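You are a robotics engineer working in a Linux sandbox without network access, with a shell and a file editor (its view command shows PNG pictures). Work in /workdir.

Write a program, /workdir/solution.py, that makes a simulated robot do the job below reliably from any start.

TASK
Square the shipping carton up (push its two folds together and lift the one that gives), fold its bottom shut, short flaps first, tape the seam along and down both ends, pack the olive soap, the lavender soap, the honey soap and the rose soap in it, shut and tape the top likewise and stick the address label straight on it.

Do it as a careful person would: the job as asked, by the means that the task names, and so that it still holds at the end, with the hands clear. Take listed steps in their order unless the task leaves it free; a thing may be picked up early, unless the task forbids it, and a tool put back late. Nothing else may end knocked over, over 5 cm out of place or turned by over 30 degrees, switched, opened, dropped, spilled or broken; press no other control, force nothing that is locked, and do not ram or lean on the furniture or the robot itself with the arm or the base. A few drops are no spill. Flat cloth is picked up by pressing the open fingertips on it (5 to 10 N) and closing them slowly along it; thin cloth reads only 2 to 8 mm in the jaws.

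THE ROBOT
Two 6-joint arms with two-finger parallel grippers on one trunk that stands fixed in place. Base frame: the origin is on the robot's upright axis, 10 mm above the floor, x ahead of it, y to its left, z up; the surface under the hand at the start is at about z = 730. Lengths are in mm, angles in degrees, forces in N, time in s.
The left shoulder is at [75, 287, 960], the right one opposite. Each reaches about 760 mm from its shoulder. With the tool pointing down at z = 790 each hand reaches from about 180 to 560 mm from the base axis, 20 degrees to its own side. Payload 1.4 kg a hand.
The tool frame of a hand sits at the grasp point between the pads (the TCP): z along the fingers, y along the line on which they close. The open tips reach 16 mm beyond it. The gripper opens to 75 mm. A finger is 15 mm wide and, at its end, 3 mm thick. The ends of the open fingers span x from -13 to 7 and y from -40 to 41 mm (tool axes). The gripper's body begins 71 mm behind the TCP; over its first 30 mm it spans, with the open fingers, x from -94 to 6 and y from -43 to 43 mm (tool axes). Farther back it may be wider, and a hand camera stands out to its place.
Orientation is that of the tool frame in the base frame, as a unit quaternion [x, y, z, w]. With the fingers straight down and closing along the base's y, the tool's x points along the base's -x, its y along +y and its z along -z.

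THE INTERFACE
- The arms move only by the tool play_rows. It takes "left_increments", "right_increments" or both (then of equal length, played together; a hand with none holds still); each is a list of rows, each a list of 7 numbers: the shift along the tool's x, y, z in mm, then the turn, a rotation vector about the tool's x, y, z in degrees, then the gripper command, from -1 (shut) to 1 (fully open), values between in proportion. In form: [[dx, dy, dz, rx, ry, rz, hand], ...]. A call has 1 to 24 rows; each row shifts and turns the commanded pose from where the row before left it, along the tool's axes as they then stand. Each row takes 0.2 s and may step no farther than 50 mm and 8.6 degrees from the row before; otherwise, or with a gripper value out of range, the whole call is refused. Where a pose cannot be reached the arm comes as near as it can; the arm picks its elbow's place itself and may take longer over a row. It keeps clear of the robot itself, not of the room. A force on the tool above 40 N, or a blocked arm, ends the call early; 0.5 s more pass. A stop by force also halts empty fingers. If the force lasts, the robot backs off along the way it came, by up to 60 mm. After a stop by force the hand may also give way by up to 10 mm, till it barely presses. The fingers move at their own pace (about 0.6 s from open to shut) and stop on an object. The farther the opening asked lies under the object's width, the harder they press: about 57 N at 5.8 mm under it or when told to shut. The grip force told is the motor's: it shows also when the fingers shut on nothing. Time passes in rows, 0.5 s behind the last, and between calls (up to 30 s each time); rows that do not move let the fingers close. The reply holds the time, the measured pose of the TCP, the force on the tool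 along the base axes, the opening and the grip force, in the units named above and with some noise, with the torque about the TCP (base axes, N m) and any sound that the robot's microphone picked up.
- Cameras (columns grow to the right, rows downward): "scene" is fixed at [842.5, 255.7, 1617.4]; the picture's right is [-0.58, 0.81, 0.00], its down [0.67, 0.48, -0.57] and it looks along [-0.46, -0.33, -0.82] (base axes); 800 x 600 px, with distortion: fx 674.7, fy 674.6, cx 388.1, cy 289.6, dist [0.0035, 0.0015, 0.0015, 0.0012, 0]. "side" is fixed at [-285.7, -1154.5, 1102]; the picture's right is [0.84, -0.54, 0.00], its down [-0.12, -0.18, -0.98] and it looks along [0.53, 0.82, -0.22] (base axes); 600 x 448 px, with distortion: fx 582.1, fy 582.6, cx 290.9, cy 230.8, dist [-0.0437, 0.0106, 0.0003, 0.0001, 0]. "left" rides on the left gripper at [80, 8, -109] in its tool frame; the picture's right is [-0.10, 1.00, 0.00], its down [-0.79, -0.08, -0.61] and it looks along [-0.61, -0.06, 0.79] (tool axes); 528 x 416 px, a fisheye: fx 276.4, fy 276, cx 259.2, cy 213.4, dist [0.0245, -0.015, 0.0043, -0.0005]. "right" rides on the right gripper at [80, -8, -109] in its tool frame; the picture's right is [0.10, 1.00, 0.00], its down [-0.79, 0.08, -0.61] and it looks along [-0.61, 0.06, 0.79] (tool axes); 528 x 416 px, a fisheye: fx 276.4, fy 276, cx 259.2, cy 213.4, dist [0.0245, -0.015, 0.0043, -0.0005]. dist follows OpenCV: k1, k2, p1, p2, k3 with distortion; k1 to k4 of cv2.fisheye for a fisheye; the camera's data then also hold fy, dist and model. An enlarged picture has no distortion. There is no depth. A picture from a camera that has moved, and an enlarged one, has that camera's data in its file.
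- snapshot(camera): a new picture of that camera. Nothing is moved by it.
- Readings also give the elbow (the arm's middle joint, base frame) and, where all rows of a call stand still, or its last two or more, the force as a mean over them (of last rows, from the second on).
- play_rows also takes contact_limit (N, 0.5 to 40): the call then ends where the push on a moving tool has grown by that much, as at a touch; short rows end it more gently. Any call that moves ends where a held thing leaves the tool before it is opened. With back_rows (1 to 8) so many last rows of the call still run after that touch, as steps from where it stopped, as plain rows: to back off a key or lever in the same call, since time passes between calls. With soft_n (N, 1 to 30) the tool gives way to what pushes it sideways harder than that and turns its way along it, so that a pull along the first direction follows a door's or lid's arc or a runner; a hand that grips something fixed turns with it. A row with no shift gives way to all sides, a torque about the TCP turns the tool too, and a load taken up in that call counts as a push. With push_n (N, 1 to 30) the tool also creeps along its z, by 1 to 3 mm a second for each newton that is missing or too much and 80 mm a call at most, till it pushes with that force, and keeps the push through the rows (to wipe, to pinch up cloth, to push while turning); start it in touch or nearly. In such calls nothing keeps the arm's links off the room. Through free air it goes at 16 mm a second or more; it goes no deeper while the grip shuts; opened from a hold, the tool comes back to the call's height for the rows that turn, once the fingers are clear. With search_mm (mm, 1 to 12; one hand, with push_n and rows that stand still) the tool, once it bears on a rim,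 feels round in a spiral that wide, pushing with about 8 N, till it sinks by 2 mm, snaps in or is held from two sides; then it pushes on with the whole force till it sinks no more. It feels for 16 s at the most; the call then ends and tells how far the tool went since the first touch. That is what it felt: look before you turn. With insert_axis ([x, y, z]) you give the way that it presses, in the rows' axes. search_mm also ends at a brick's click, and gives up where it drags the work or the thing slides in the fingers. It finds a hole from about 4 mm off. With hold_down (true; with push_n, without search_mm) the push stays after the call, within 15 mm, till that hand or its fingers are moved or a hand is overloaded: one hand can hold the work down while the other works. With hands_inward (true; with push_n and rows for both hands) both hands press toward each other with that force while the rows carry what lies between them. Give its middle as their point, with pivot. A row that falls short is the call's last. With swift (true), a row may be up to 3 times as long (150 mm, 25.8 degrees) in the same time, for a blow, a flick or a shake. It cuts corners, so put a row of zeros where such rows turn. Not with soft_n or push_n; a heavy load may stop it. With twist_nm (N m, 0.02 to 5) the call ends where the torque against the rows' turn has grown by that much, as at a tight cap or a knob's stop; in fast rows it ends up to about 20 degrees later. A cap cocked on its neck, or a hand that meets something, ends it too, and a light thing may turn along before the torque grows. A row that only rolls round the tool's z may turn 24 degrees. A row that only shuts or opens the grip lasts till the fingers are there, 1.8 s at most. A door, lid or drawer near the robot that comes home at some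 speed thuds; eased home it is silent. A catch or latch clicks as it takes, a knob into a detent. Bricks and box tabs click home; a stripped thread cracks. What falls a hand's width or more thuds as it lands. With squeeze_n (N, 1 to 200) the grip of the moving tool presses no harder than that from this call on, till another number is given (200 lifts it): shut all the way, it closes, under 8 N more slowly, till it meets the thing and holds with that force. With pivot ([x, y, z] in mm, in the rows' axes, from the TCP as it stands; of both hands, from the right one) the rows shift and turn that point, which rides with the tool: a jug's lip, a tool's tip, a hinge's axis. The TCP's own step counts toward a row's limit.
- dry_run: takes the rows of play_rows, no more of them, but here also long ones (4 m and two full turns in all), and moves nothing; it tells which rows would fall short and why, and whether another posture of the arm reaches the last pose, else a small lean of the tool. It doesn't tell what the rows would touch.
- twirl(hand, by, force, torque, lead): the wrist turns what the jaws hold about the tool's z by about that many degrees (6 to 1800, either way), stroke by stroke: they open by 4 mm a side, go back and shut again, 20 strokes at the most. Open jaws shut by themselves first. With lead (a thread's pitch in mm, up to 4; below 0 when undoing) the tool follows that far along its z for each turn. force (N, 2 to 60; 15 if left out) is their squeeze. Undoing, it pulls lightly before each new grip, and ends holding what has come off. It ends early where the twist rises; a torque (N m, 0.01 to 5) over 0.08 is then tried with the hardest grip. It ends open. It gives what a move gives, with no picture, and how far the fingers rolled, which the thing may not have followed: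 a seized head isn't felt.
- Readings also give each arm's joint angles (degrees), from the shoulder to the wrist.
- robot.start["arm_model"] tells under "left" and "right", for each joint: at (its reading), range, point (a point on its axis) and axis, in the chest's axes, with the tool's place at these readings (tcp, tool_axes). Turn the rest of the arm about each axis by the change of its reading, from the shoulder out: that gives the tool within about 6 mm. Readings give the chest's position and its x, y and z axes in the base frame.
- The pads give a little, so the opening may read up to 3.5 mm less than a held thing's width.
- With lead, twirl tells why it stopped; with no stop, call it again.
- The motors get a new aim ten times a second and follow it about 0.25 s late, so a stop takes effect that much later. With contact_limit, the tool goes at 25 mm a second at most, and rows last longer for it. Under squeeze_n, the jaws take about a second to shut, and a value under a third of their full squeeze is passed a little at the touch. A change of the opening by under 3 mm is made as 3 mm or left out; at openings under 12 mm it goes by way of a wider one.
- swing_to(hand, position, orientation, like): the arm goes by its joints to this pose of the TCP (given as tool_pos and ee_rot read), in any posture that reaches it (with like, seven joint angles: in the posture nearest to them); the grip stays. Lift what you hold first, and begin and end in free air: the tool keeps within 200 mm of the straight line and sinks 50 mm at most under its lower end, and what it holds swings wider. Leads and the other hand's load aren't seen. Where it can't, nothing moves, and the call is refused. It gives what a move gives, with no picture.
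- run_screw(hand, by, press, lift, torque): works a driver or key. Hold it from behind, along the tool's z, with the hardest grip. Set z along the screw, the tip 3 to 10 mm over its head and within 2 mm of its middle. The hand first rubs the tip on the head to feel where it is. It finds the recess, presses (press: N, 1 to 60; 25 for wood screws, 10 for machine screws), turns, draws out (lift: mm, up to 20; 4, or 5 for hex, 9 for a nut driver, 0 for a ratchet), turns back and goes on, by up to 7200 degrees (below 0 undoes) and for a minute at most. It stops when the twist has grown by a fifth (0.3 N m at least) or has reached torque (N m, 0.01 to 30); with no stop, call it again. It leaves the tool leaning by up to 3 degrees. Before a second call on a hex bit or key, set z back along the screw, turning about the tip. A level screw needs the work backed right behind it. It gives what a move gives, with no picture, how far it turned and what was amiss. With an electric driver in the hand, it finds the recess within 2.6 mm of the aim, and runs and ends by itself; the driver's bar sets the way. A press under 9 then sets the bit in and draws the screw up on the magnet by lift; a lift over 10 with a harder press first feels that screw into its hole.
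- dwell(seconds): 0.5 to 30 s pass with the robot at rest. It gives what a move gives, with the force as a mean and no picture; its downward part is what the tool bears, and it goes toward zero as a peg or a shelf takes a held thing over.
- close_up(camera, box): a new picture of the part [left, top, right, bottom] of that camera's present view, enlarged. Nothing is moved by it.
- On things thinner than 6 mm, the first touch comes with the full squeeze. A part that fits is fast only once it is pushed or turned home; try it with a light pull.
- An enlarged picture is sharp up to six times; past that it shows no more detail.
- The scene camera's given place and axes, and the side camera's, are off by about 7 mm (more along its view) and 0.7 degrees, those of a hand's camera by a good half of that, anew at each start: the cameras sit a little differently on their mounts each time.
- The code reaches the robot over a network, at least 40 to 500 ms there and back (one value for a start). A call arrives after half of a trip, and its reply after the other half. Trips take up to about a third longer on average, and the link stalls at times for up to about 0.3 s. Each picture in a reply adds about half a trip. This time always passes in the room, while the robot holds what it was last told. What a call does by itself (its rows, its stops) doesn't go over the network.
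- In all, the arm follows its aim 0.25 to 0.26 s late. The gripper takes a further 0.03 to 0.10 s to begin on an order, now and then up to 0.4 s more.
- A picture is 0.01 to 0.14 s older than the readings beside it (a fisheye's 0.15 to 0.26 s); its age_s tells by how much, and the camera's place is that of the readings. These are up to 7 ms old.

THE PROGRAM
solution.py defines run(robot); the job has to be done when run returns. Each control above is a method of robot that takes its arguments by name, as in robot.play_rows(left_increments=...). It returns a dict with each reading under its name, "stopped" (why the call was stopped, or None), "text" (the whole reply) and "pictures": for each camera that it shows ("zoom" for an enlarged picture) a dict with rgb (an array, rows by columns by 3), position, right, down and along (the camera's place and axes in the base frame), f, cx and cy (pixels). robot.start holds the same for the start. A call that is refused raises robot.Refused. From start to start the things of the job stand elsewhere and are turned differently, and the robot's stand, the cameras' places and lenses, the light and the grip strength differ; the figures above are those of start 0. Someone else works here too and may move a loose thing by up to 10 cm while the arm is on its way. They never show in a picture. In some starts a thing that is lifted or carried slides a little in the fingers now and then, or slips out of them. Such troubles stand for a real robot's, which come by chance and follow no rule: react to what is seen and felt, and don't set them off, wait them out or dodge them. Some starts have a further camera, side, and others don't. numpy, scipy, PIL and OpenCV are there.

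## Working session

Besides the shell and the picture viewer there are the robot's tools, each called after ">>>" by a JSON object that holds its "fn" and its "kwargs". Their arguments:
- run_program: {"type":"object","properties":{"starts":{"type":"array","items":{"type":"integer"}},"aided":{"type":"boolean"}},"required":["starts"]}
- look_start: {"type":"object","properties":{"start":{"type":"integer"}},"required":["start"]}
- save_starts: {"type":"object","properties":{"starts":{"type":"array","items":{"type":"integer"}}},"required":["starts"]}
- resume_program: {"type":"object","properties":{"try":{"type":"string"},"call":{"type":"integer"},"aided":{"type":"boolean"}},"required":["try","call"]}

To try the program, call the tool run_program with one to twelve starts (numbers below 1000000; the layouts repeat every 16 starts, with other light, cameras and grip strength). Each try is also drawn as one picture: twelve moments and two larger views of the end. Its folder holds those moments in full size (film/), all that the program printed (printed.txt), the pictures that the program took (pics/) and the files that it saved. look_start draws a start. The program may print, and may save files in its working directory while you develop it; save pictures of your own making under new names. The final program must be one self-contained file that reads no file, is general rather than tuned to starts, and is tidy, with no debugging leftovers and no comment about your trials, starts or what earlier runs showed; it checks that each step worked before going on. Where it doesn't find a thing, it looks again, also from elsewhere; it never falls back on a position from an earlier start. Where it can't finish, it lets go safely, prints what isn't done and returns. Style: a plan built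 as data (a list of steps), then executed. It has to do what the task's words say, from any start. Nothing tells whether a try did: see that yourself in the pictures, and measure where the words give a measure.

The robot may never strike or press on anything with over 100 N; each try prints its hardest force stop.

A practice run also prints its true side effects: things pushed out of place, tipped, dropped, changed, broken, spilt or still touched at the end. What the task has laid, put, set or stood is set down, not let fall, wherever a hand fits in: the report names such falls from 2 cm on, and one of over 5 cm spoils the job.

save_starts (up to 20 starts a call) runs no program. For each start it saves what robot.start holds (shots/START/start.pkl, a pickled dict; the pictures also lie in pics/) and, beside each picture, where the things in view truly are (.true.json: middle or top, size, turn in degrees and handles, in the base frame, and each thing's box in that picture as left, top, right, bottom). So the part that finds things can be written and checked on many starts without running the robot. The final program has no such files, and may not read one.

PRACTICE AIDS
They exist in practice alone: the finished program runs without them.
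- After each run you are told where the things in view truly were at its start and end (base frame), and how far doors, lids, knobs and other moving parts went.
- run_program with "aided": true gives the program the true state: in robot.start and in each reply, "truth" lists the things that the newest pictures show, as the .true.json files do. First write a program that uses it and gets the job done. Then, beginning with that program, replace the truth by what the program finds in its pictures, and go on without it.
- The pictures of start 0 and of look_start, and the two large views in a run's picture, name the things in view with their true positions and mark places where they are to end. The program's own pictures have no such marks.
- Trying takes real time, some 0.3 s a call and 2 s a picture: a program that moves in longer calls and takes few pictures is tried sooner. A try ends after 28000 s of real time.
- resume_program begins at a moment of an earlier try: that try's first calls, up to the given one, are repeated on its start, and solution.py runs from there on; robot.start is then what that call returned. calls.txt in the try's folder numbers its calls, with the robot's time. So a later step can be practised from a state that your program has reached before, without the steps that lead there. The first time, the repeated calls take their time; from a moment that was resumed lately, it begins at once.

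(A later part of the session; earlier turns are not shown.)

>>> {"fn": "run_program", "kwargs": {"starts": [96,97,98,99,101,102,103,104,106,109,110,111], "aided": true}}

```text
start 96: the program ran to its end; ended at 1247 s after 637 calls; force stops 0; side effects: none; picture: runs/078_start96/film.png
truly, at the start (base frame, mm): shipping carton middle [339.0, -184.0, 741.0], turned -44.0 degrees; olive soap middle [295.0, 46.0, 756.0], turned -157.0 degrees; shipping carton inside top [312.0, -213.0, 818.0], turned -44.0 degrees; lavender soap middle [471.0, 208.0, 756.0], turned -164.0 degrees; honey soap middle [444.0, 40.0, 756.0], turned -55.0 degrees; rose soap middle [320.0, 248.0, 756.0], turned 90.0 degrees; address label middle [560.0, 27.0, 814.0], turned -119.0 degrees; shipping carton left wall middle [314.0, -160.0, 747.0], turned to 2.0 degrees (shut 90.0, open 0.0); shipping carton left top flap middle [369.0, -102.0, 747.0], turned to 0.0 degrees (shut 90.0, open 0.0); shipping carton left bottom flap middle [258.0, -217.0, 747.0], turned to 0.0 degrees (shut 90.0, open 0.0); shipping carton front top flap middle [397.0, -124.0, 741.0], turned to 0.0 degrees (shut 90.0, open 0.0); shipping carton front bottom flap middle [281.0, -245.0, 741.0], turned to 0.0 degrees (shut 90.0, open 0.0); shipping carton back wall middle [447.0, -289.0, 750.0], turned to 178.0 degrees (shut 90.0, open 0.0); shipping carton back top flap middle [505.0, -228.0, 750.0], turned to 0.0 degrees (shut 90.0, open 0.0); shipping carton back bottom flap middle [389.0, -349.0, 750.0], turned to 0.0 degrees (shut 90.0, open 0.0); shipping carton right wall middle [472.0, -313.0, 743.0], turned to 2.0 degrees (shut 90.0, open 0.0)
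truly, at the end (base frame, mm): shipping carton middle [497.0, -152.0, 786.0], turned -54.0 degrees; olive soap middle [481.0, -240.0, 763.0], turned -52.0 degrees; shipping carton inside top [436.0, -198.0, 747.0], turned -54.0 degrees; lavender soap middle [426.0, -147.0, 763.0], turned -53.0 degrees; honey soap middle [485.0, -241.0, 796.0], turned -53.0 degrees; rose soap middle [420.0, -158.0, 796.0], turned -52.0 degrees; address label middle [389.0, -203.0, 834.0], turned -143.0 degrees; shipping carton back top flap middle [408.0, -226.0, 832.0], turned to 90.2 degrees (shut 90.0, open 0.0); shipping carton back wall middle [377.0, -248.0, 787.0], turned to 92.6 degrees (shut 90.0, open 0.0); shipping carton right top flap middle [480.0, -261.0, 828.0], turned to 89.9 degrees (shut 90.0, open 0.0); shipping carton left top flap middle [395.0, -140.0, 828.0], turned to 89.9 degrees (shut 90.0, open 0.0); shipping carton front top flap middle [467.0, -175.0, 832.0], turned to 90.2 degrees (shut 90.0, open 0.0); shipping carton left wall middle [371.0, -110.0, 787.0], turned to 87.4 degrees (shut 90.0, open 0.0); shipping carton back bottom flap middle [408.0, -226.0, 741.0], turned to 90.0 degrees (shut 90.0, open 0.0); shipping carton right wall middle [504.0, -291.0, 787.0], turned to 87.4 degrees (shut 90.0, open 0.0); shipping carton right bottom flap middle [480.0, -261.0, 745.0], turned to 89.7 degrees (shut 90.0, open 0.0)
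truly, parts that move: shipping carton left wall turns from 90 (shut) to 0 (open) degrees: 2 at the start, 2 to 134.9 on the way, 87.4 at the end; shipping carton left top flap turns from 90 (shut) to 0 (open) degrees: 0 at the start, 0 to 101 on the way, 89.9 at the end; shipping carton left bottom flap turns from 90 (shut) to 0 (open) degrees: 0 at the start, 0 to 120.2 on the way, 89.7 at the end; shipping carton front top flap turns from 90 (shut) to 0 (open) degrees: 0 at the start, -1.9 to 90.3 on the way, 90.2 at the end; shipping carton front bottom flap turns from 90 (shut) to 0 (open) degrees: 0 at the start, -1.9 to 90.3 on the way, 90 at the end; shipping carton back wall turns from 90 (shut) to 0 (open) degrees: 178 at the start, 45.1 to 178 on the way, 92.6 at the end; shipping carton back top flap turns from 90 (shut) to 0 (open) degrees: 0 at the start, -1.4 to 90.3 on the way, 90.2 at the end; shipping carton back bottom flap turns from 90 (shut) to 0 (open) degrees: 0 at the start, -3.5 to 90.3 on the way, 90 at the end

start 97: the program ran to its end; ended at 1131 s after 675 calls; force stops 0; side effects: none; picture: runs/078_start97/film.png
truly, at the start (base frame, mm): shipping carton middle [369.0, -261.0, 745.0], turned -77.0 degrees; olive soap middle [380.0, -52.0, 759.0], turned -85.0 degrees; shipping carton inside top [331.0, -270.0, 821.0], turned -77.0 degrees; lavender soap middle [382.0, 39.0, 759.0], turned -7.0 degrees; honey soap middle [490.0, -16.0, 759.0], turned -8.0 degrees; rose soap middle [453.0, 138.0, 759.0], turned -119.0 degrees; address label middle [627.0, -72.0, 818.0], turned -121.0 degrees; shipping carton left wall middle [361.0, -227.0, 751.0], turned to 2.0 degrees (shut 90.0, open 0.0); shipping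 carton left bottom flap middle [283.0, -245.0, 751.0], turned to 0.0 degrees (shut 90.0, open 0.0); shipping carton front bottom flap middle [288.0, -280.0, 745.0], turned to 0.0 degrees (shut 90.0, open 0.0); shipping carton left top flap middle [439.0, -208.0, 751.0], turned to 0.0 degrees (shut 90.0, open 0.0); shipping carton front top flap middle [451.0, -242.0, 745.0], turned to 0.0 degrees (shut 90.0, open 0.0); shipping carton back wall middle [404.0, -407.0, 754.0], turned to 178.0 degrees (shut 90.0, open 0.0); shipping carton back bottom flap middle [322.0, -426.0, 754.0], turned to 0.0 degrees (shut 90.0, open 0.0); shipping carton back top flap middle [485.0, -387.0, 754.0], turned to 0.0 degrees (shut 90.0, open 0.0); shipping carton right wall middle [412.0, -441.0, 747.0], turned to 2.0 degrees (shut 90.0, open 0.0)
truly, at the end (base frame, mm): shipping carton middle [482.0, -162.0, 790.0], turned -53.0 degrees; olive soap middle [469.0, -241.0, 766.0], turned -52.0 degrees; shipping carton inside top [420.0, -208.0, 751.0], turned -53.0 degrees; lavender soap middle [402.0, -157.0, 766.0], turned 127.0 degrees; honey soap middle [471.0, -244.0, 799.0], turned -53.0 degrees; rose soap middle [407.0, -164.0, 799.0], turned -52.0 degrees; address label middle [375.0, -210.0, 839.0], turned -143.0 degrees; shipping carton back top flap middle [393.0, -236.0, 836.0], turned to 90.3 degrees (shut 90.0, open 0.0); shipping carton back wall middle [362.0, -259.0, 790.0], turned to 92.6 degrees (shut 90.0, open 0.0); shipping carton left top flap middle [379.0, -150.0, 832.0], turned to 90.0 degrees (shut 90.0, open 0.0); shipping carton right top flap middle [465.0, -270.0, 832.0], turned to 90.0 degrees (shut 90.0, open 0.0); shipping carton front top flap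 middle [451.0, -185.0, 836.0], turned to 90.3 degrees (shut 90.0, open 0.0); shipping carton left wall middle [355.0, -121.0, 790.0], turned to 87.4 degrees (shut 90.0, open 0.0); shipping carton right wall middle [489.0, -300.0, 790.0], turned to 87.4 degrees (shut 90.0, open 0.0); shipping carton back bottom flap middle [393.0, -236.0, 745.0], turned to 90.0 degrees (shut 90.0, open 0.0); shipping carton left bottom flap middle [379.0, -150.0, 748.0], turned to 89.7 degrees (shut 90.0, open 0.0)
truly, parts that move: shipping carton left wall turns from 90 (shut) to 0 (open) degrees: 2 at the start, 2 to 134.7 on the way, 87.4 at the end; shipping carton left bottom flap turns from 90 (shut) to 0 (open) degrees: 0 at the start, 0 to 113.8 on the way, 89.7 at the end; shipping carton front bottom flap turns from 90 (shut) to 0 (open) degrees: 0 at the start, -1.8 to 90.3 on the way, 90 at the end; shipping carton left top flap turns from 90 (shut) to 0 (open) degrees: 0 at the start, 0 to 101 on the way, 90 at the end; shipping carton front top flap turns from 90 (shut) to 0 (open) degrees: 0 at the start, -1.3 to 90.3 on the way, 90.3 at the end; shipping carton back wall turns from 90 (shut) to 0 (open) degrees: 178 at the start, 45.3 to 178 on the way, 92.6 at the end; shipping carton back bottom flap turns from 90 (shut) to 0 (open) degrees: 0 at the start, -4.7 to 90.3 on the way, 90 at the end; shipping carton back top flap turns from 90 (shut) to 0 (open) degrees: 0 at the start, -1.9 to 90.3 on the way, 90.3 at the end

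start 98: the program ran to its end; ended at 567 s after 345 calls; force stops 0; side effects: none; picture: runs/078_start98/film.png
truly, at the start (base frame, mm): shipping carton middle [495.0, -113.0, 739.0], turned -82.0 degrees; olive soap middle [378.0, 62.0, 754.0], turned 11.0 degrees; shipping carton inside top [456.0, -119.0, 816.0], turned -82.0 degrees; lavender soap middle [336.0, 229.0, 754.0], turned -124.0 degrees; honey soap middle [502.0, 80.0, 754.0], turned 4.0 degrees; rose soap middle [489.0, 169.0, 754.0], turned 10.0 degrees; address label middle [604.0, 130.0, 812.0], turned -82.0 degrees; shipping carton left bottom flap middle [411.0, -90.0, 746.0], turned to 0.0 degrees (shut 90.0, open 0.0); shipping carton front bottom flap middle [412.0, -125.0, 739.0], turned to 0.0 degrees (shut 90.0, open 0.0); shipping carton left wall middle [490.0, -78.0, 746.0], turned to 2.0 degrees (shut 90.0, open 0.0); shipping carton back bottom flap middle [434.0, -274.0, 748.0], turned to 0.0 degrees (shut 90.0, open 0.0); shipping carton right bottom flap middle [443.0, -308.0, 742.0], turned to -0.0 degrees (shut 90.0, open 0.0); shipping carton back wall middle [517.0, -261.0, 748.0], turned to 178.0 degrees (shut 90.0, open 0.0); shipping carton left top flap middle [569.0, -67.0, 746.0], turned to 0.0 degrees (shut 90.0, open 0.0); shipping carton front top flap middle [578.0, -101.0, 739.0], turned to 0.0 degrees (shut 90.0, open 0.0); shipping carton right wall middle [522.0, -296.0, 742.0], turned to 2.0 degrees (shut 90.0, open 0.0)
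truly, at the end (base frame, mm): shipping carton middle [455.0, -211.0, 859.0], turned -46.0 degrees; olive soap middle [313.0, 356.0, 754.0], turned 91.0 degrees; shipping carton inside top [511.0, -158.0, 899.0], turned -46.0 degrees; lavender soap middle [336.0, 229.0, 754.0], turned -124.0 degrees; honey soap middle [453.0, 278.0, 754.0], turned 51.0 degrees; rose soap middle [552.0, 381.0, 754.0], turned 70.0 degrees; address label middle [604.0, 130.0, 812.0], turned -82.0 degrees; shipping carton front bottom flap middle [483.0, -185.0, 904.0], turned to 90.3 degrees (shut 90.0, open 0.0); shipping carton left bottom flap middle [461.0, -108.0, 901.0], turned to 90.0 degrees (shut 90.0, open 0.0); shipping carton right bottom flap middle [565.0, -213.0, 901.0], turned to 90.0 degrees (shut 90.0, open 0.0); shipping carton left wall middle [436.0, -79.0, 859.0], turned to 87.4 degrees (shut 90.0, open 0.0); shipping carton front top flap middle [456.0, -211.0, 775.0], turned to 0.8 degrees (shut 90.0, open 0.0); shipping carton back bottom flap middle [543.0, -136.0, 904.0], turned to 90.3 degrees (shut 90.0, open 0.0); shipping carton right wall middle [590.0, -241.0, 859.0], turned to 87.4 degrees (shut 90.0, open 0.0); shipping carton left top flap middle [437.0, -80.0, 779.0], turned to 1.2 degrees (shut 90.0, open 0.0); shipping carton back wall middle [571.0, -110.0, 859.0], turned to 92.6 degrees (shut 90.0, open 0.0)
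truly, parts that move: shipping carton left bottom flap turns from 90 (shut) to 0 (open) degrees: 0 at the start, 0 to 119.7 on the way, 90 at the end; shipping carton front bottom flap turns from 90 (shut) to 0 (open) degrees: 0 at the start, -1.9 to 90.3 on the way, 90.3 at the end; shipping carton left wall turns from 90 (shut) to 0 (open) degrees: 2 at the start, 2 to 135 on the way, 87.4 at the end; shipping carton back bottom flap turns from 90 (shut) to 0 (open) degrees: 0 at the start, -2.6 to 90.3 on the way, 90.3 at the end; shipping carton right bottom flap turns from 90 (shut) to 0 (open) degrees: -0 at the start, -0 to 125.9 on the way, 90 at the end; shipping carton back wall turns from 90 (shut) to 0 (open) degrees: 178 at the start, 45 to 178 on the way, 92.6 at the end; shipping carton left top flap turns from 90 (shut) to 0 (open) degrees: 0 at the start, 0 to 3.8 on the way, 1.2 at the end; shipping carton front top flap turns from 90 (shut) to 0 (open) degrees: 0 at the start, -0.4 to 1.4 on the way, 0.8 at the end
Could not roll the carton onto its side: no clear way leads the right hand to the carton's end
Could not roll the carton onto its side: no clear way leads the right hand to the carton's end
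Could not roll the carton onto its side: no clear way leads the right hand to the carton's end
Could not roll the carton onto its side: no clear way leads the right hand to the carton's end

start 99: the program ran to its end; ended at 685 s after 397 calls; force stops 1, the hardest at 41 N; side effects: none; picture: runs/078_start99/film.png
truly, at the start (base frame, mm): shipping carton middle [515.0, -267.0, 749.0], turned -105.0 degrees; olive soap middle [543.0, 121.0, 764.0], turned 179.0 degrees; shipping carton inside top [476.0, -257.0, 826.0], turned -105.0 degrees; lavender soap middle [307.0, -134.0, 764.0], turned -113.0 degrees; honey soap middle [420.0, -49.0, 764.0], turned 175.0 degrees; rose soap middle [399.0, 103.0, 764.0], turned 24.0 degrees; address label middle [560.0, -14.0, 822.0], turned -110.0 degrees; shipping carton front bottom flap middle [434.0, -245.0, 749.0], turned to 0.0 degrees (shut 90.0, open 0.0); shipping carton left bottom flap middle [446.0, -213.0, 756.0], turned to 0.0 degrees (shut 90.0, open 0.0); shipping carton back bottom flap middle [395.0, -390.0, 758.0], turned to 0.0 degrees (shut 90.0, open 0.0); shipping carton right bottom flap middle [389.0, -425.0, 752.0], turned to -0.0 degrees (shut 90.0, open 0.0); shipping carton left wall middle [524.0, -233.0, 756.0], turned to 2.0 degrees (shut 90.0, open 0.0); shipping carton back wall middle [476.0, -412.0, 758.0], turned to 178.0 degrees (shut 90.0, open 0.0); shipping carton right wall middle [466.0, -446.0, 752.0], turned to 2.0 degrees (shut 90.0, open 0.0); label feeder middle [595.0, -27.0, 785.0], turned -110.0 degrees; shipping carton left top flap middle [601.0, -254.0, 756.0], turned to 0.0 degrees (shut 90.0, open 0.0)
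truly, at the end (base frame, mm): shipping carton middle [380.0, -231.0, 869.0], turned -56.0 degrees; olive soap middle [543.0, 121.0, 764.0], turned 179.0 degrees; shipping carton inside top [444.0, -188.0, 908.0], turned -56.0 degrees; lavender soap middle [322.0, 191.0, 764.0], turned -90.0 degrees; honey soap middle [461.0, 212.0, 774.0], turned -166.0 degrees; rose soap middle [397.0, 101.0, 764.0], turned 25.0 degrees; address label middle [560.0, -14.0, 822.0], turned -110.0 degrees; shipping carton front bottom flap middle [412.0, -210.0, 914.0], turned to 90.3 degrees (shut 90.0, open 0.0); shipping carton right bottom flap middle [488.0, -251.0, 911.0], turned to 90.0 degrees (shut 90.0, open 0.0); shipping carton left bottom flap middle [403.0, -130.0, 911.0], turned to 90.0 degrees (shut 90.0, open 0.0); shipping carton back bottom flap middle [480.0, -172.0, 914.0], turned to 90.3 degrees (shut 90.0, open 0.0); shipping carton right wall middle [508.0, -284.0, 869.0], turned to 87.4 degrees (shut 90.0, open 0.0); shipping carton front top flap middle [381.0, -230.0, 785.0], turned to 1.1 degrees (shut 90.0, open 0.0); shipping carton left wall middle [384.0, -98.0, 869.0], turned to 87.4 degrees (shut 90.0, open 0.0); shipping carton back wall middle [511.0, -151.0, 869.0], turned to 92.6 degrees (shut 90.0, open 0.0); shipping carton right top flap middle [508.0, -284.0, 789.0], turned to -0.1 degrees (shut 90.0, open 0.0)
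truly, parts that move: shipping carton front bottom flap turns from 90 (shut) to 0 (open) degrees: 0 at the start, -2 to 90.3 on the way, 90.3 at the end; shipping carton left bottom flap turns from 90 (shut) to 0 (open) degrees: 0 at the start, 0 to 124.7 on the way, 90 at the end; shipping carton back bottom flap turns from 90 (shut) to 0 (open) degrees: 0 at the start, -4.6 to 90.3 on the way, 90.3 at the end; shipping carton right bottom flap turns from 90 (shut) to 0 (open) degrees: -0 at the start, -0 to 131.9 on the way, 90 at the end; shipping carton left wall turns from 90 (shut) to 0 (open) degrees: 2 at the start, 2 to 135 on the way, 87.4 at the end; shipping carton back wall turns from 90 (shut) to 0 (open) degrees: 178 at the start, 45 to 178 on the way, 92.6 at the end; shipping carton right wall turns from 90 (shut) to 0 (open) degrees: 2 at the start, 2 to 135 on the way, 87.4 at the end; shipping carton left top flap turns from 90 (shut) to 0 (open) degrees: 0 at the start, 0 to 2.1 on the way, 1.1 at the end
Could not move the soaps out of the way: stopped in row 9 (left hand): the held thing left the tool; the commanded pose is now the measured one
Could not tape the bottom: the tape does not go down an end
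Could not tape the bottom: stopped in row 24 (left hand): the force on the tool passed its limit at 41 N (the readings are from after the stop); the commanded pose is now the measured one
Could not tape the bottom: the gun is not to be seen
Could not tape the bottom: the gun is not to be seen

start 101: the program ran to its end; ended at 836 s after 449 calls; force stops 2, the hardest at 42 N; side effects: none; picture: runs/078_start101/film.png
truly, at the start (base frame, mm): shipping carton middle [401.0, -272.0, 732.0], turned -91.0 degrees; olive soap middle [611.0, -16.0, 747.0], turned 19.0 degrees; shipping carton inside top [361.0, -271.0, 809.0], turned -91.0 degrees; lavender soap middle [478.0, 59.0, 747.0], turned -28.0 degrees; honey soap middle [386.0, 126.0, 747.0], turned -104.0 degrees; rose soap middle [430.0, -64.0, 747.0], turned -99.0 degrees; address label middle [609.0, -186.0, 805.0], turned -88.0 degrees; shipping carton left bottom flap middle [322.0, -235.0, 739.0], turned to 0.0 degrees (shut 90.0, open 0.0); shipping carton front bottom flap middle [317.0, -270.0, 732.0], turned to 0.0 degrees (shut 90.0, open 0.0); shipping carton left wall middle [402.0, -237.0, 739.0], turned to 2.0 degrees (shut 90.0, open 0.0); shipping carton back bottom flap middle [314.0, -420.0, 741.0], turned to 0.0 degrees (shut 90.0, open 0.0); shipping carton back wall middle [397.0, -422.0, 741.0], turned to 178.0 degrees (shut 90.0, open 0.0); shipping carton left top flap middle [482.0, -239.0, 739.0], turned to 0.0 degrees (shut 90.0, open 0.0); shipping carton right bottom flap middle [317.0, -455.0, 735.0], turned to -0.0 degrees (shut 90.0, open 0.0); shipping carton front top flap middle [485.0, -274.0, 732.0], turned to 0.0 degrees (shut 90.0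, open 0.0); shipping carton right wall middle [397.0, -457.0, 735.0], turned to 2.0 degrees (shut 90.0, open 0.0)
truly, at the end (base frame, mm): shipping carton middle [355.0, -272.0, 852.0], turned -58.0 degrees; olive soap middle [435.0, 232.0, 747.0], turned -110.0 degrees; shipping carton inside top [420.0, -231.0, 892.0], turned -58.0 degrees; lavender soap middle [536.0, 213.0, 747.0], turned 72.0 degrees; honey soap middle [578.0, 94.0, 747.0], turned -31.0 degrees; rose soap middle [634.0, 195.0, 747.0], turned 31.0 degrees; address label middle [609.0, -186.0, 805.0], turned -88.0 degrees; shipping carton front bottom flap middle [388.0, -252.0, 897.0], turned to 90.3 degrees (shut 90.0, open 0.0); shipping carton left bottom flap middle [382.0, -172.0, 894.0], turned to 90.0 degrees (shut 90.0, open 0.0); shipping carton right bottom flap middle [462.0, -296.0, 894.0], turned to 90.0 degrees (shut 90.0, open 0.0); shipping carton back bottom flap middle [457.0, -216.0, 897.0], turned to 90.3 degrees (shut 90.0, open 0.0); shipping carton left wall middle [363.0, -139.0, 852.0], turned to 87.4 degrees (shut 90.0, open 0.0); shipping carton right wall middle [481.0, -329.0, 852.0], turned to 87.4 degrees (shut 90.0, open 0.0); shipping carton front top flap middle [355.0, -272.0, 768.0], turned to 0.5 degrees (shut 90.0, open 0.0); shipping carton back wall middle [489.0, -196.0, 852.0], turned to 92.6 degrees (shut 90.0, open 0.0); shipping carton left top flap middle [363.0, -140.0, 772.0], turned to 1.2 degrees (shut 90.0, open 0.0)
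truly, parts that move: shipping carton left bottom flap turns from 90 (shut) to 0 (open) degrees: 0 at the start, 0 to 116.1 on the way, 90 at the end; shipping carton front bottom flap turns from 90 (shut) to 0 (open) degrees: 0 at the start, -2 to 90.3 on the way, 90.3 at the end; shipping carton left wall turns from 90 (shut) to 0 (open) degrees: 2 at the start, 2 to 135 on the way, 87.4 at the end; shipping carton back bottom flap turns from 90 (shut) to 0 (open) degrees: 0 at the start, -5 to 90.3 on the way, 90.3 at the end; shipping carton back wall turns from 90 (shut) to 0 (open) degrees: 178 at the start, 45 to 178 on the way, 92.6 at the end; shipping carton left top flap turns from 90 (shut) to 0 (open) degrees: 0 at the start, 0 to 3.4 on the way, 1.2 at the end; shipping carton right bottom flap turns from 90 (shut) to 0 (open) degrees: -0 at the start, -0 to 130.7 on the way, 90 at the end; shipping carton front top flap turns from 90 (shut) to 0 (open) degrees: 0 at the start, 0 to 3.5 on the way, 0.5 at the end
Could not tape the bottom: the tape does not go down an end
Could not tape the bottom: stopped in row 6 (right hand): the held thing left the tool; the commanded pose is now the measured one
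Could not tape the bottom: stopped in row 6 (left hand): the force on the tool passed its limit at 42 N (the readings are from after the stop); the commanded pose is now the measured one
Could not tape the bottom: stopped in row 5 (left hand): the force on the tool passed its limit at 42 N (the readings are from after the stop); the commanded pose is now the measured one

start 102: the program ran to its end; ended at 1201 s after 694 calls; force stops 0; side effects: none; picture: runs/078_start102/film.png
truly, at the start (base frame, mm): shipping carton middle [485.0, -192.0, 739.0], turned -54.0 degrees; olive soap middle [400.0, 18.0, 754.0], turned 35.0 degrees; shipping carton inside top [453.0, -216.0, 816.0], turned -54.0 degrees; lavender soap middle [531.0, 22.0, 754.0], turned -22.0 degrees; honey soap middle [545.0, 196.0, 754.0], turned -164.0 degrees; rose soap middle [573.0, 100.0, 754.0], turned -12.0 degrees; address label middle [650.0, -15.0, 813.0], turned -88.0 degrees; shipping carton left bottom flap middle [400.0, -211.0, 746.0], turned to 0.0 degrees (shut 90.0, open 0.0); shipping carton front bottom flap middle [418.0, -242.0, 739.0], turned to 0.0 degrees (shut 90.0, open 0.0); shipping carton left wall middle [464.0, -164.0, 746.0], turned to 2.0 degrees (shut 90.0, open 0.0); shipping carton left top flap middle [529.0, -117.0, 746.0], turned to 0.0 degrees (shut 90.0, open 0.0); shipping carton back bottom flap middle [506.0, -363.0, 748.0], turned to 0.0 degrees (shut 90.0, open 0.0); shipping carton front top flap middle [553.0, -143.0, 739.0], turned to 0.0 degrees (shut 90.0, open 0.0); shipping carton back wall middle [574.0, -313.0, 748.0], turned to 178.0 degrees (shut 90.0, open 0.0); shipping carton right bottom flap middle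 [530.0, -389.0, 742.0], turned to -0.0 degrees (shut 90.0, open 0.0); shipping carton back top flap middle [641.0, -264.0, 748.0], turned to 0.0 degrees (shut 90.0, open 0.0)
truly, at the end (base frame, mm): shipping carton middle [519.0, -161.0, 785.0], turned -51.0 degrees; olive soap middle [511.0, -239.0, 761.0], turned -52.0 degrees; shipping carton inside top [459.0, -209.0, 745.0], turned -51.0 degrees; lavender soap middle [434.0, -164.0, 761.0], turned 129.0 degrees; honey soap middle [498.0, -252.0, 794.0], turned -50.0 degrees; rose soap middle [426.0, -176.0, 794.0], turned 130.0 degrees; address label middle [418.0, -205.0, 832.0], turned -141.0 degrees; shipping carton back top flap middle [433.0, -239.0, 830.0], turned to 90.3 degrees (shut 90.0, open 0.0); shipping carton back wall middle [403.0, -263.0, 785.0], turned to 92.6 degrees (shut 90.0, open 0.0); shipping carton left top flap middle [416.0, -154.0, 827.0], turned to 89.9 degrees (shut 90.0, open 0.0); shipping carton right top flap middle [506.0, -270.0, 827.0], turned to 89.9 degrees (shut 90.0, open 0.0); shipping carton front top flap middle [489.0, -185.0, 830.0], turned to 90.3 degrees (shut 90.0, open 0.0); shipping carton left wall middle [391.0, -125.0, 785.0], turned to 87.4 degrees (shut 90.0, open 0.0); shipping carton back bottom flap middle [433.0, -239.0, 739.0], turned to 90.0 degrees (shut 90.0, open 0.0); shipping carton right wall middle [531.0, -299.0, 785.0], turned to 87.4 degrees (shut 90.0, open 0.0); shipping carton left bottom flap middle [416.0, -154.0, 743.0], turned to 89.7 degrees (shut 90.0, open 0.0)
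truly, parts that move: shipping carton left bottom flap turns from 90 (shut) to 0 (open) degrees: 0 at the start, 0 to 125.4 on the way, 89.7 at the end; shipping carton front bottom flap turns from 90 (shut) to 0 (open) degrees: 0 at the start, -1.9 to 90.3 on the way, 90 at the end; shipping carton left wall turns from 90 (shut) to 0 (open) degrees: 2 at the start, 2 to 135 on the way, 87.4 at the end; shipping carton left top flap turns from 90 (shut) to 0 (open) degrees: 0 at the start, 0 to 101 on the way, 89.9 at the end; shipping carton back bottom flap turns from 90 (shut) to 0 (open) degrees: 0 at the start, -3.1 to 90.3 on the way, 90 at the end; shipping carton front top flap turns from 90 (shut) to 0 (open) degrees: 0 at the start, -2.7 to 90.3 on the way, 90.3 at the end; shipping carton back wall turns from 90 (shut) to 0 (open) degrees: 178 at the start, 45 to 178 on the way, 92.6 at the end; shipping carton right bottom flap turns from 90 (shut) to 0 (open) degrees: -0 at the start, -0 to 134.4 on the way, 89.7 at the end

start 103: the program ran to its end; ended at 1413 s after 688 calls; force stops 0; side effects: none; picture: runs/078_start103/film.png
truly, at the start (base frame, mm): shipping carton middle [412.0, -76.0, 739.0], turned -89.0 degrees; olive soap middle [323.0, 152.0, 753.0], turned 177.0 degrees; shipping carton inside top [372.0, -76.0, 815.0], turned -89.0 degrees; lavender soap middle [348.0, 287.0, 753.0], turned -26.0 degrees; honey soap middle [444.0, 115.0, 753.0], turned -3.0 degrees; rose soap middle [493.0, 283.0, 753.0], turned -161.0 degrees; address label middle [551.0, 151.0, 812.0], turned -89.0 degrees; shipping carton left bottom flap middle [331.0, -42.0, 745.0], turned to 0.0 degrees (shut 90.0, open 0.0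); shipping carton front bottom flap middle [328.0, -77.0, 739.0], turned to 0.0 degrees (shut 90.0, open 0.0); shipping carton left wall middle [411.0, -41.0, 745.0], turned to 2.0 degrees (shut 90.0, open 0.0); shipping carton back bottom flap middle [330.0, -227.0, 748.0], turned to 0.0 degrees (shut 90.0, open 0.0); shipping carton left top flap middle [491.0, -39.0, 745.0], turned to 0.0 degrees (shut 90.0, open 0.0); shipping carton back wall middle [414.0, -226.0, 748.0], turned to 178.0 degrees (shut 90.0, open 0.0); shipping carton right bottom flap middle [335.0, -262.0, 741.0], turned to -0.0 degrees (shut 90.0, open 0.0); shipping carton front top flap middle [496.0, -74.0, 739.0], turned to 0.0 degrees (shut 90.0, open 0.0); shipping carton right wall middle [415.0, -261.0, 741.0], turned to 2.0 degrees (shut 90.0, open 0.0)
truly, at the end (base frame, mm): shipping carton middle [496.0, -144.0, 784.0], turned -52.0 degrees; olive soap middle [478.0, -222.0, 760.0], turned -53.0 degrees; shipping carton inside top [436.0, -191.0, 745.0], turned -52.0 degrees; lavender soap middle [415.0, -148.0, 760.0], turned -51.0 degrees; honey soap middle [483.0, -237.0, 793.0], turned -52.0 degrees; rose soap middle [412.0, -143.0, 793.0], turned -52.0 degrees; address label middle [445.0, -148.0, 833.0], turned -141.0 degrees; shipping carton back top flap middle [410.0, -220.0, 830.0], turned to 90.2 degrees (shut 90.0, open 0.0); shipping carton back wall middle [380.0, -244.0, 784.0], turned to 92.6 degrees (shut 90.0, open 0.0); shipping carton right top flap middle [482.0, -253.0, 826.0], turned to 89.9 degrees (shut 90.0, open 0.0); shipping carton left top flap middle [393.0, -135.0, 826.0], turned to 89.9 degrees (shut 90.0, open 0.0); shipping carton front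 top flap middle [466.0, -167.0, 830.0], turned to 90.2 degrees (shut 90.0, open 0.0); shipping carton left wall middle [368.0, -106.0, 784.0], turned to 87.4 degrees (shut 90.0, open 0.0); shipping carton right wall middle [507.0, -281.0, 784.0], turned to 87.4 degrees (shut 90.0, open 0.0); shipping carton back bottom flap middle [410.0, -220.0, 739.0], turned to 90.0 degrees (shut 90.0, open 0.0); shipping carton right bottom flap middle [482.0, -253.0, 742.0], turned to 89.7 degrees (shut 90.0, open 0.0)
truly, parts that move: shipping carton left bottom flap turns from 90 (shut) to 0 (open) degrees: 0 at the start, 0 to 117.8 on the way, 89.7 at the end; shipping carton front bottom flap turns from 90 (shut) to 0 (open) degrees: 0 at the start, -1.9 to 90.3 on the way, 90 at the end; shipping carton left wall turns from 90 (shut) to 0 (open) degrees: 2 at the start, 2 to 135 on the way, 87.4 at the end; shipping carton back bottom flap turns from 90 (shut) to 0 (open) degrees: 0 at the start, -3.5 to 90.3 on the way, 90 at the end; shipping carton left top flap turns from 90 (shut) to 0 (open) degrees: 0 at the start, 0 to 101.1 on the way, 89.9 at the end; shipping carton back wall turns from 90 (shut) to 0 (open) degrees: 178 at the start, 45 to 178 on the way, 92.6 at the end; shipping carton right bottom flap turns from 90 (shut) to 0 (open) degrees: -0 at the start, -0 to 126.5 on the way, 89.7 at the end; shipping carton front top flap turns from 90 (shut) to 0 (open) degrees: 0 at the start, -1.5 to 90.3 on the way, 90.2 at the end
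Could not pack soap 4 of 4: the rose has been moved

start 104: the program ran to its end; ended at 1558 s after 734 calls; force stops 0; side effects: none; picture: runs/078_start104/film.png
truly, at the start (base frame, mm): shipping carton middle [393.0, -225.0, 747.0], turned -97.0 degrees; olive soap middle [328.0, -25.0, 762.0], turned -4.0 degrees; shipping carton inside top [354.0, -220.0, 824.0], turned -97.0 degrees; lavender soap middle [314.0, 105.0, 762.0], turned 53.0 degrees; honey soap middle [452.0, -41.0, 762.0], turned -11.0 degrees; rose soap middle [459.0, 60.0, 762.0], turned -23.0 degrees; address label middle [564.0, -20.0, 820.0], turned -97.0 degrees; shipping carton left bottom flap middle [318.0, -180.0, 754.0], turned to 0.0 degrees (shut 90.0, open 0.0); shipping carton front bottom flap middle [310.0, -214.0, 747.0], turned to 0.0 degrees (shut 90.0, open 0.0); shipping carton left wall middle [397.0, -190.0, 754.0], turned to 2.0 degrees (shut 90.0, open 0.0); shipping carton back bottom flap middle [291.0, -363.0, 756.0], turned to 0.0 degrees (shut 90.0, open 0.0); shipping carton left top flap middle [477.0, -201.0, 754.0], turned to 0.0 degrees (shut 90.0, open 0.0); shipping carton back wall middle [374.0, -374.0, 756.0], turned to 178.0 degrees (shut 90.0, open 0.0); shipping carton front top flap middle [476.0, -236.0, 747.0], turned to 0.0 degrees (shut 90.0, open 0.0); shipping carton right bottom flap middle [290.0, -398.0, 750.0], turned to -0.0 degrees (shut 90.0, open 0.0); shipping carton right wall middle [369.0, -409.0, 750.0], turned to 2.0 degrees (shut 90.0, open 0.0)
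truly, at the end (base frame, mm): shipping carton middle [482.0, -222.0, 793.0], turned -61.0 degrees; olive soap middle [455.0, -293.0, 769.0], turned 120.0 degrees; shipping carton inside top [415.0, -258.0, 753.0], turned -61.0 degrees; lavender soap middle [404.0, -204.0, 769.0], turned -59.0 degrees; honey soap middle [457.0, -306.0, 802.0], turned 122.0 degrees; rose soap middle [406.0, -206.0, 802.0], turned 122.0 degrees; address label middle [387.0, -281.0, 840.0], turned -151.0 degrees; shipping carton back top flap middle [381.0, -277.0, 838.0], turned to 90.2 degrees (shut 90.0, open 0.0); shipping carton left top flap middle [380.0, -194.0, 835.0], turned to 89.9 degrees (shut 90.0, open 0.0); shipping carton back wall middle [348.0, -296.0, 793.0], turned to 90.3 degrees (shut 90.0, open 0.0); shipping carton right top flap middle [450.0, -323.0, 835.0], turned to 89.9 degrees (shut 90.0, open 0.0); shipping carton front top flap middle [449.0, -240.0, 838.0], turned to 90.2 degrees (shut 90.0, open 0.0); shipping carton left wall middle [361.0, -161.0, 793.0], turned to 89.7 degrees (shut 90.0, open 0.0); shipping carton back bottom flap middle [381.0, -277.0, 747.0], turned to 90.0 degrees (shut 90.0, open 0.0); shipping carton right wall middle [469.0, -357.0, 793.0], turned to 89.7 degrees (shut 90.0, open 0.0); shipping carton left bottom flap middle [380.0, -194.0, 751.0], turned to 89.7 degrees (shut 90.0, open 0.0)
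truly, parts that move: shipping carton left bottom flap turns from 90 (shut) to 0 (open) degrees: 0 at the start, 0 to 121.5 on the way, 89.7 at the end; shipping carton front bottom flap turns from 90 (shut) to 0 (open) degrees: 0 at the start, -1.8 to 90.3 on the way, 90 at the end; shipping carton left wall turns from 90 (shut) to 0 (open) degrees: 2 at the start, 2 to 135 on the way, 89.7 at the end; shipping carton back bottom flap turns from 90 (shut) to 0 (open) degrees: 0 at the start, -3.4 to 90.3 on the way, 90 at the end; shipping carton left top flap turns from 90 (shut) to 0 (open) degrees: 0 at the start, -0.3 to 101.1 on the way, 89.9 at the end; shipping carton back wall turns from 90 (shut) to 0 (open) degrees: 178 at the start, 45 to 178 on the way, 90.3 at the end; shipping carton front top flap turns from 90 (shut) to 0 (open) degrees: 0 at the start, -1.8 to 90.3 on the way, 90.2 at the end; shipping carton right bottom flap turns from 90 (shut) to 0 (open) degrees: -0 at the start, -0 to 129.6 on the way, 89.7 at the end
Could not pack soap 4 of 4: stopped in row 3 (left hand): the held thing left the tool; the commanded pose is now the measured one

start 106: the program ran to its end; ended at 1198 s after 712 calls; force stops 0; side effects: none; picture: runs/078_start106/film.png
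truly, at the start (base frame, mm): shipping carton middle [398.0, -245.0, 751.0], turned -115.0 degrees; olive soap middle [323.0, 4.0, 766.0], turned 177.0 degrees; shipping carton inside top [362.0, -228.0, 828.0], turned -115.0 degrees; lavender soap middle [365.0, 193.0, 766.0], turned 164.0 degrees; honey soap middle [459.0, -22.0, 766.0], turned 159.0 degrees; rose soap middle [482.0, 115.0, 766.0], turned 111.0 degrees; address label middle [583.0, 9.0, 824.0], turned -120.0 degrees; shipping carton left bottom flap middle [341.0, -179.0, 757.0], turned to 0.0 degrees (shut 90.0, open 0.0); shipping carton front bottom flap middle [322.0, -209.0, 751.0], turned to 0.0 degrees (shut 90.0, open 0.0); shipping carton left wall middle [413.0, -213.0, 757.0], turned to 2.0 degrees (shut 90.0, open 0.0); shipping carton back bottom flap middle [258.0, -344.0, 760.0], turned to 0.0 degrees (shut 90.0, open 0.0); shipping carton left top flap middle [485.0, -247.0, 757.0], turned to 0.0 degrees (shut 90.0, open 0.0); shipping carton front top flap middle [474.0, -281.0, 751.0], turned to 0.0 degrees (shut 90.0, open 0.0); shipping carton back wall middle [333.0, -380.0, 760.0], turned to 178.0 degrees (shut 90.0, open 0.0); shipping carton right bottom flap middle [246.0, -377.0, 753.0], turned to -0.0 degrees (shut 90.0, open 0.0); shipping carton right wall middle [318.0, -412.0, 753.0], turned to 2.0 degrees (shut 90.0, open 0.0)
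truly, at the end (base frame, mm): shipping carton middle [486.0, -136.0, 796.0], turned -54.0 degrees; olive soap middle [466.0, -225.0, 773.0], turned -54.0 degrees; shipping carton inside top [424.0, -181.0, 757.0], turned -54.0 degrees; lavender soap middle [409.0, -130.0, 773.0], turned 128.0 degrees; honey soap middle [472.0, -222.0, 806.0], turned 127.0 degrees; rose soap middle [407.0, -141.0, 806.0], turned -53.0 degrees; address label middle [441.0, -143.0, 844.0], turned -142.0 degrees; shipping carton back top flap middle [397.0, -209.0, 842.0], turned to 90.3 degrees (shut 90.0, open 0.0); shipping carton back wall middle [366.0, -232.0, 797.0], turned to 92.6 degrees (shut 90.0, open 0.0); shipping carton right top flap middle [469.0, -244.0, 838.0], turned to 89.9 degrees (shut 90.0, open 0.0); shipping carton left top flap middle [384.0, -123.0, 838.0], turned to 89.9 degrees (shut 90.0, open 0.0); shipping carton front top flap middle [455.0, -158.0, 842.0], turned to 90.3 degrees (shut 90.0, open 0.0); shipping carton right wall middle [492.0, -274.0, 796.0], turned to 87.4 degrees (shut 90.0, open 0.0); shipping carton back bottom flap middle [397.0, -209.0, 751.0], turned to 90.0 degrees (shut 90.0, open 0.0); shipping carton left wall middle [360.0, -94.0, 797.0], turned to 87.4 degrees (shut 90.0, open 0.0); shipping carton right bottom flap middle [469.0, -244.0, 755.0], turned to 89.7 degrees (shut 90.0, open 0.0)
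truly, parts that move: shipping carton left bottom flap turns from 90 (shut) to 0 (open) degrees: 0 at the start, 0 to 117.2 on the way, 89.7 at the end; shipping carton front bottom flap turns from 90 (shut) to 0 (open) degrees: 0 at the start, -1.8 to 90.3 on the way, 90 at the end; shipping carton left wall turns from 90 (shut) to 0 (open) degrees: 2 at the start, 2 to 135 on the way, 87.4 at the end; shipping carton back bottom flap turns from 90 (shut) to 0 (open) degrees: 0 at the start, -3.1 to 90.3 on the way, 90 at the end; shipping carton left top flap turns from 90 (shut) to 0 (open) degrees: 0 at the start, 0 to 101 on the way, 89.9 at the end; shipping carton front top flap turns from 90 (shut) to 0 (open) degrees: 0 at the start, -1.4 to 90.3 on the way, 90.3 at the end; shipping carton back wall turns from 90 (shut) to 0 (open) degrees: 178 at the start, 45 to 178 on the way, 92.6 at the end; shipping carton right bottom flap turns from 90 (shut) to 0 (open) degrees: -0 at the start, -0 to 130.9 on the way, 89.7 at the end

start 109: the program ran to its end; ended at 686 s after 411 calls; force stops 0; side effects: none; picture: runs/078_start109/film.png
truly, at the start (base frame, mm): shipping carton middle [392.0, -241.0, 743.0], turned -9.0 degrees; olive soap middle [334.0, -3.0, 758.0], turned -22.0 degrees; shipping carton inside top [386.0, -280.0, 820.0], turned -9.0 degrees; lavender soap middle [289.0, 152.0, 758.0], turned -20.0 degrees; honey soap middle [448.0, -3.0, 758.0], turned -97.0 degrees; rose soap middle [529.0, 157.0, 758.0], turned 97.0 degrees; address label middle [555.0, -39.0, 816.0], turned -71.0 degrees; shipping carton left wall middle [358.0, -236.0, 750.0], turned to 2.0 degrees (shut 90.0, open 0.0); shipping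 carton left top flap middle [370.0, -157.0, 750.0], turned to 0.0 degrees (shut 90.0, open 0.0); shipping carton front top flap middle [406.0, -159.0, 743.0], turned to 0.0 degrees (shut 90.0, open 0.0); shipping carton left bottom flap middle [345.0, -315.0, 750.0], turned to 0.0 degrees (shut 90.0, open 0.0); shipping carton front bottom flap middle [379.0, -324.0, 743.0], turned to 0.0 degrees (shut 90.0, open 0.0); shipping carton back wall middle [540.0, -265.0, 752.0], turned to 178.0 degrees (shut 90.0, open 0.0); shipping carton back top flap middle [554.0, -182.0, 752.0], turned to 0.0 degrees (shut 90.0, open 0.0); shipping carton back bottom flap middle [527.0, -348.0, 752.0], turned to 0.0 degrees (shut 90.0, open 0.0); shipping carton right top flap middle [588.0, -192.0, 746.0], turned to -0.0 degrees (shut 90.0, open 0.0)
truly, at the end (base frame, mm): shipping carton middle [357.0, -214.0, 897.0], turned -79.0 degrees; olive soap middle [287.0, 255.0, 758.0], turned 71.0 degrees; shipping carton inside top [396.0, -206.0, 820.0], turned -79.0 degrees; lavender soap middle [289.0, 152.0, 758.0], turned -20.0 degrees; honey soap middle [409.0, 221.0, 758.0], turned -69.0 degrees; rose soap middle [529.0, 157.0, 758.0], turned 97.0 degrees; address label middle [555.0, -39.0, 817.0], turned -71.0 degrees; shipping carton front top flap middle [275.0, -230.0, 896.0], turned to 1.3 degrees (shut 90.0, open 0.0); shipping carton right top flap middle [301.0, -342.0, 820.0], turned to -0.0 degrees (shut 90.0, open 0.0); shipping carton front bottom flap middle [402.0, -205.0, 859.0], turned to 90.2 degrees (shut 90.0, open 0.0); shipping carton right wall middle [379.0, -326.0, 820.0], turned to 87.8 degrees (shut 90.0, open 0.0); shipping carton right bottom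 flap middle [413.0, -281.0, 819.0], turned to 89.9 degrees (shut 90.0, open 0.0); shipping carton left top flap middle [258.0, -123.0, 820.0], turned to 1.3 degrees (shut 90.0, open 0.0); shipping carton left bottom flap middle [384.0, -136.0, 821.0], turned to 89.9 degrees (shut 90.0, open 0.0); shipping carton back bottom flap middle [403.0, -211.0, 781.0], turned to 90.3 degrees (shut 90.0, open 0.0); shipping carton left wall middle [336.0, -107.0, 820.0], turned to 87.8 degrees (shut 90.0, open 0.0)
truly, parts that move: shipping carton left wall turns from 90 (shut) to 0 (open) degrees: 2 at the start, 2 to 134.3 on the way, 87.8 at the end; shipping carton left top flap turns from 90 (shut) to 0 (open) degrees: 0 at the start, 0 to 2.8 on the way, 1.3 at the end; shipping carton front top flap turns from 90 (shut) to 0 (open) degrees: 0 at the start, -1.4 to 1.6 on the way, 1.3 at the end; shipping carton left bottom flap turns from 90 (shut) to 0 (open) degrees: 0 at the start, 0 to 117 on the way, 89.9 at the end; shipping carton front bottom flap turns from 90 (shut) to 0 (open) degrees: 0 at the start, -1.8 to 90.3 on the way, 90.2 at the end; shipping carton back wall turns from 90 (shut) to 0 (open) degrees: 178 at the start, 45.7 to 178 on the way, 92.2 at the end; shipping carton back top flap turns from 90 (shut) to 0 (open) degrees: 0 at the start, -0.7 to 1.8 on the way, 0.7 at the end; shipping carton back bottom flap turns from 90 (shut) to 0 (open) degrees: 0 at the start, -3.7 to 90.3 on the way, 90.3 at the end
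Could not stand the carton on its bottom: an arm cannot follow its way
Could not stand the carton on its bottom: an arm cannot follow its way
Could not stand the carton on its bottom: an arm cannot follow its way
Could not stand the carton on its bottom: an arm cannot follow its way

start 110: the program ran to its end; ended at 522 s after 310 calls; force stops 0; side effects: none; picture: runs/078_start110/film.png
truly, at the start (base frame, mm): shipping carton middle [494.0, -123.0, 738.0], turned -72.0 degrees; olive soap middle [399.0, 35.0, 753.0], turned -161.0 degrees; shipping carton inside top [456.0, -135.0, 815.0], turned -72.0 degrees; lavender soap middle [402.0, 225.0, 753.0], turned 18.0 degrees; honey soap middle [543.0, 87.0, 753.0], turned 28.0 degrees; rose soap middle [531.0, 189.0, 753.0], turned -90.0 degrees; address label middle [598.0, 263.0, 811.0], turned -77.0 degrees; shipping carton left bottom flap middle [407.0, -114.0, 745.0], turned to 0.0 degrees (shut 90.0, open 0.0); shipping carton front bottom flap middle [414.0, -149.0, 738.0], turned to 0.0 degrees (shut 90.0, open 0.0); shipping carton left wall middle [483.0, -89.0, 745.0], turned to 2.0 degrees (shut 90.0, open 0.0); shipping carton back bottom flap middle [460.0, -291.0, 747.0], turned to 0.0 degrees (shut 90.0, open 0.0); shipping carton left top flap middle [559.0, -65.0, 745.0], turned to 0.0 degrees (shut 90.0, open 0.0); shipping carton front top flap middle [573.0, -97.0, 738.0], turned to 0.0 degrees (shut 90.0, open 0.0); shipping carton right bottom flap middle [474.0, -324.0, 741.0], turned to -0.0 degrees (shut 90.0, open 0.0); shipping carton back wall middle [540.0, -266.0, 747.0], turned to 178.0 degrees (shut 90.0, open 0.0); shipping carton right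 wall middle [550.0, -299.0, 741.0], turned to 2.0 degrees (shut 90.0, open 0.0)
truly, at the end (base frame, mm): shipping carton middle [457.0, -209.0, 858.0], turned -56.0 degrees; olive soap middle [346.0, 327.0, 753.0], turned -111.0 degrees; shipping carton inside top [520.0, -165.0, 897.0], turned -56.0 degrees; lavender soap middle [388.0, 444.0, 753.0], turned -11.0 degrees; honey soap middle [487.0, 366.0, 753.0], turned 70.0 degrees; rose soap middle [567.0, 487.0, 753.0], turned -90.0 degrees; address label middle [598.0, 263.0, 811.0], turned -77.0 degrees; shipping carton front bottom flap middle [482.0, -192.0, 927.0], turned to 52.7 degrees (shut 90.0, open 0.0); shipping carton left bottom flap middle [478.0, -106.0, 901.0], turned to 88.0 degrees (shut 90.0, open 0.0); shipping carton right bottom flap middle [563.0, -227.0, 901.0], turned to 87.9 degrees (shut 90.0, open 0.0); shipping carton front top flap middle [457.0, -209.0, 774.0], turned to 0.3 degrees (shut 90.0, open 0.0); shipping carton back bottom flap middle [561.0, -141.0, 928.0], turned to 50.4 degrees (shut 90.0, open 0.0); shipping carton left wall middle [457.0, -74.0, 858.0], turned to 88.8 degrees (shut 90.0, open 0.0); shipping carton right wall middle [584.0, -259.0, 858.0], turned to 88.8 degrees (shut 90.0, open 0.0); shipping carton left top flap middle [458.0, -75.0, 778.0], turned to 1.3 degrees (shut 90.0, open 0.0); shipping carton back wall middle [585.0, -124.0, 858.0], turned to 91.2 degrees (shut 90.0, open 0.0)
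truly, parts that move: shipping carton left bottom flap turns from 90 (shut) to 0 (open) degrees: 0 at the start, 0 to 120.2 on the way, 88 at the end; shipping carton front bottom flap turns from 90 (shut) to 0 (open) degrees: 0 at the start, -1.9 to 90.3 on the way, 52.7 at the end; shipping carton left wall turns from 90 (shut) to 0 (open) degrees: 2 at the start, 2 to 135 on the way, 88.8 at the end; shipping carton back bottom flap turns from 90 (shut) to 0 (open) degrees: 0 at the start, -3.1 to 90.3 on the way, 50.4 at the end; shipping carton left top flap turns from 90 (shut) to 0 (open) degrees: 0 at the start, 0 to 2.9 on the way, 1.3 at the end; shipping carton front top flap turns from 90 (shut) to 0 (open) degrees: 0 at the start, 0 to 1.6 on the way, 0.3 at the end; shipping carton right bottom flap turns from 90 (shut) to 0 (open) degrees: -0 at the start, -0 to 120.2 on the way, 87.9 at the end; shipping carton back wall turns from 90 (shut) to 0 (open) degrees: 178 at the start, 45 to 178 on the way, 91.2 at the end
Could not tape the bottom: no hand can turn the tape gun
Could not tape the bottom: no hand can turn the tape gun
Could not tape the bottom: no hand can turn the tape gun
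Could not tape the bottom: no hand can turn the tape gun

start 111: the program ran to its end; ended at 1166 s after 667 calls; force stops 0; side effects: none; picture: runs/078_start111/film.png
truly, at the start (base frame, mm): shipping carton middle [371.0, -282.0, 743.0], turned -12.0 degrees; olive soap middle [279.0, -11.0, 757.0], turned -34.0 degrees; shipping carton inside top [363.0, -321.0, 819.0], turned -12.0 degrees; lavender soap middle [301.0, 153.0, 757.0], turned 93.0 degrees; honey soap middle [473.0, -40.0, 757.0], turned -30.0 degrees; rose soap middle [486.0, 67.0, 757.0], turned -26.0 degrees; address label middle [592.0, -61.0, 816.0], turned -75.0 degrees; shipping carton left wall middle [337.0, -275.0, 749.0], turned to 2.0 degrees (shut 90.0, open 0.0); shipping carton left bottom flap middle [320.0, -353.0, 749.0], turned to 0.0 degrees (shut 90.0, open 0.0); shipping carton left top flap middle [354.0, -197.0, 749.0], turned to 0.0 degrees (shut 90.0, open 0.0); shipping carton front bottom flap middle [354.0, -364.0, 743.0], turned to 0.0 degrees (shut 90.0, open 0.0); shipping carton front top flap middle [389.0, -200.0, 743.0], turned to 0.0 degrees (shut 90.0, open 0.0); shipping carton back wall middle [518.0, -313.0, 752.0], turned to 178.0 degrees (shut 90.0, open 0.0); shipping carton back bottom flap middle [501.0, -395.0, 752.0], turned to 0.0 degrees (shut 90.0, open 0.0); shipping carton back top flap middle [535.0, -231.0, 752.0], turned to 0.0 degrees (shut 90.0, open 0.0); shipping carton right wall middle [553.0, -321.0, 745.0], turned to 2.0 degrees (shut 90.0, open 0.0)
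truly, at the end (base frame, mm): shipping carton middle [457.0, -340.0, 788.0], turned -82.0 degrees; olive soap middle [394.0, -403.0, 765.0], turned 98.0 degrees; shipping carton inside top [380.0, -351.0, 749.0], turned -82.0 degrees; lavender soap middle [386.0, -304.0, 765.0], turned 99.0 degrees; honey soap middle [397.0, -411.0, 798.0], turned -82.0 degrees; rose soap middle [376.0, -301.0, 798.0], turned 98.0 degrees; address label middle [344.0, -365.0, 836.0], turned -172.0 degrees; shipping carton back top flap middle [343.0, -360.0, 834.0], turned to 90.2 degrees (shut 90.0, open 0.0); shipping carton left top flap middle [372.0, -280.0, 830.0], turned to 89.9 degrees (shut 90.0, open 0.0); shipping carton front top flap middle [419.0, -346.0, 834.0], turned to 90.2 degrees (shut 90.0, open 0.0); shipping carton back wall middle [305.0, -365.0, 788.0], turned to 91.8 degrees (shut 90.0, open 0.0); shipping carton left wall middle [366.0, -242.0, 788.0], turned to 88.2 degrees (shut 90.0, open 0.0); shipping carton right top flap middle [389.0, -426.0, 830.0], turned to 89.9 degrees (shut 90.0, open 0.0); shipping carton left bottom flap middle [372.0, -280.0, 746.0], turned to 89.7 degrees (shut 90.0, open 0.0); shipping carton back bottom flap middle [343.0, -360.0, 743.0], turned to 90.0 degrees (shut 90.0, open 0.0); shipping carton right wall middle [395.0, -464.0, 788.0], turned to 88.2 degrees (shut 90.0, open 0.0)
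truly, parts that move: shipping carton left wall turns from 90 (shut) to 0 (open) degrees: 2 at the start, 2 to 135 on the way, 88.2 at the end; shipping carton left bottom flap turns from 90 (shut) to 0 (open) degrees: 0 at the start, 0 to 118.6 on the way, 89.7 at the end; shipping carton left top flap turns from 90 (shut) to 0 (open) degrees: 0 at the start, 0 to 101.1 on the way, 89.9 at the end; shipping carton front bottom flap turns from 90 (shut) to 0 (open) degrees: 0 at the start, -2 to 90.3 on the way, 90 at the end; shipping carton front top flap turns from 90 (shut) to 0 (open) degrees: 0 at the start, -2.6 to 90.3 on the way, 90.2 at the end; shipping carton back wall turns from 90 (shut) to 0 (open) degrees: 178 at the start, 45 to 178 on the way, 91.8 at the end; shipping carton back bottom flap turns from 90 (shut) to 0 (open) degrees: 0 at the start, -3.6 to 90.3 on the way, 90 at the end; shipping carton back top flap turns from 90 (shut) to 0 (open) degrees: 0 at the start, -2 to 90.3 on the way, 90.2 at the end
Could not pack soap 2 of 4: the lavender is no longer under the hand
```

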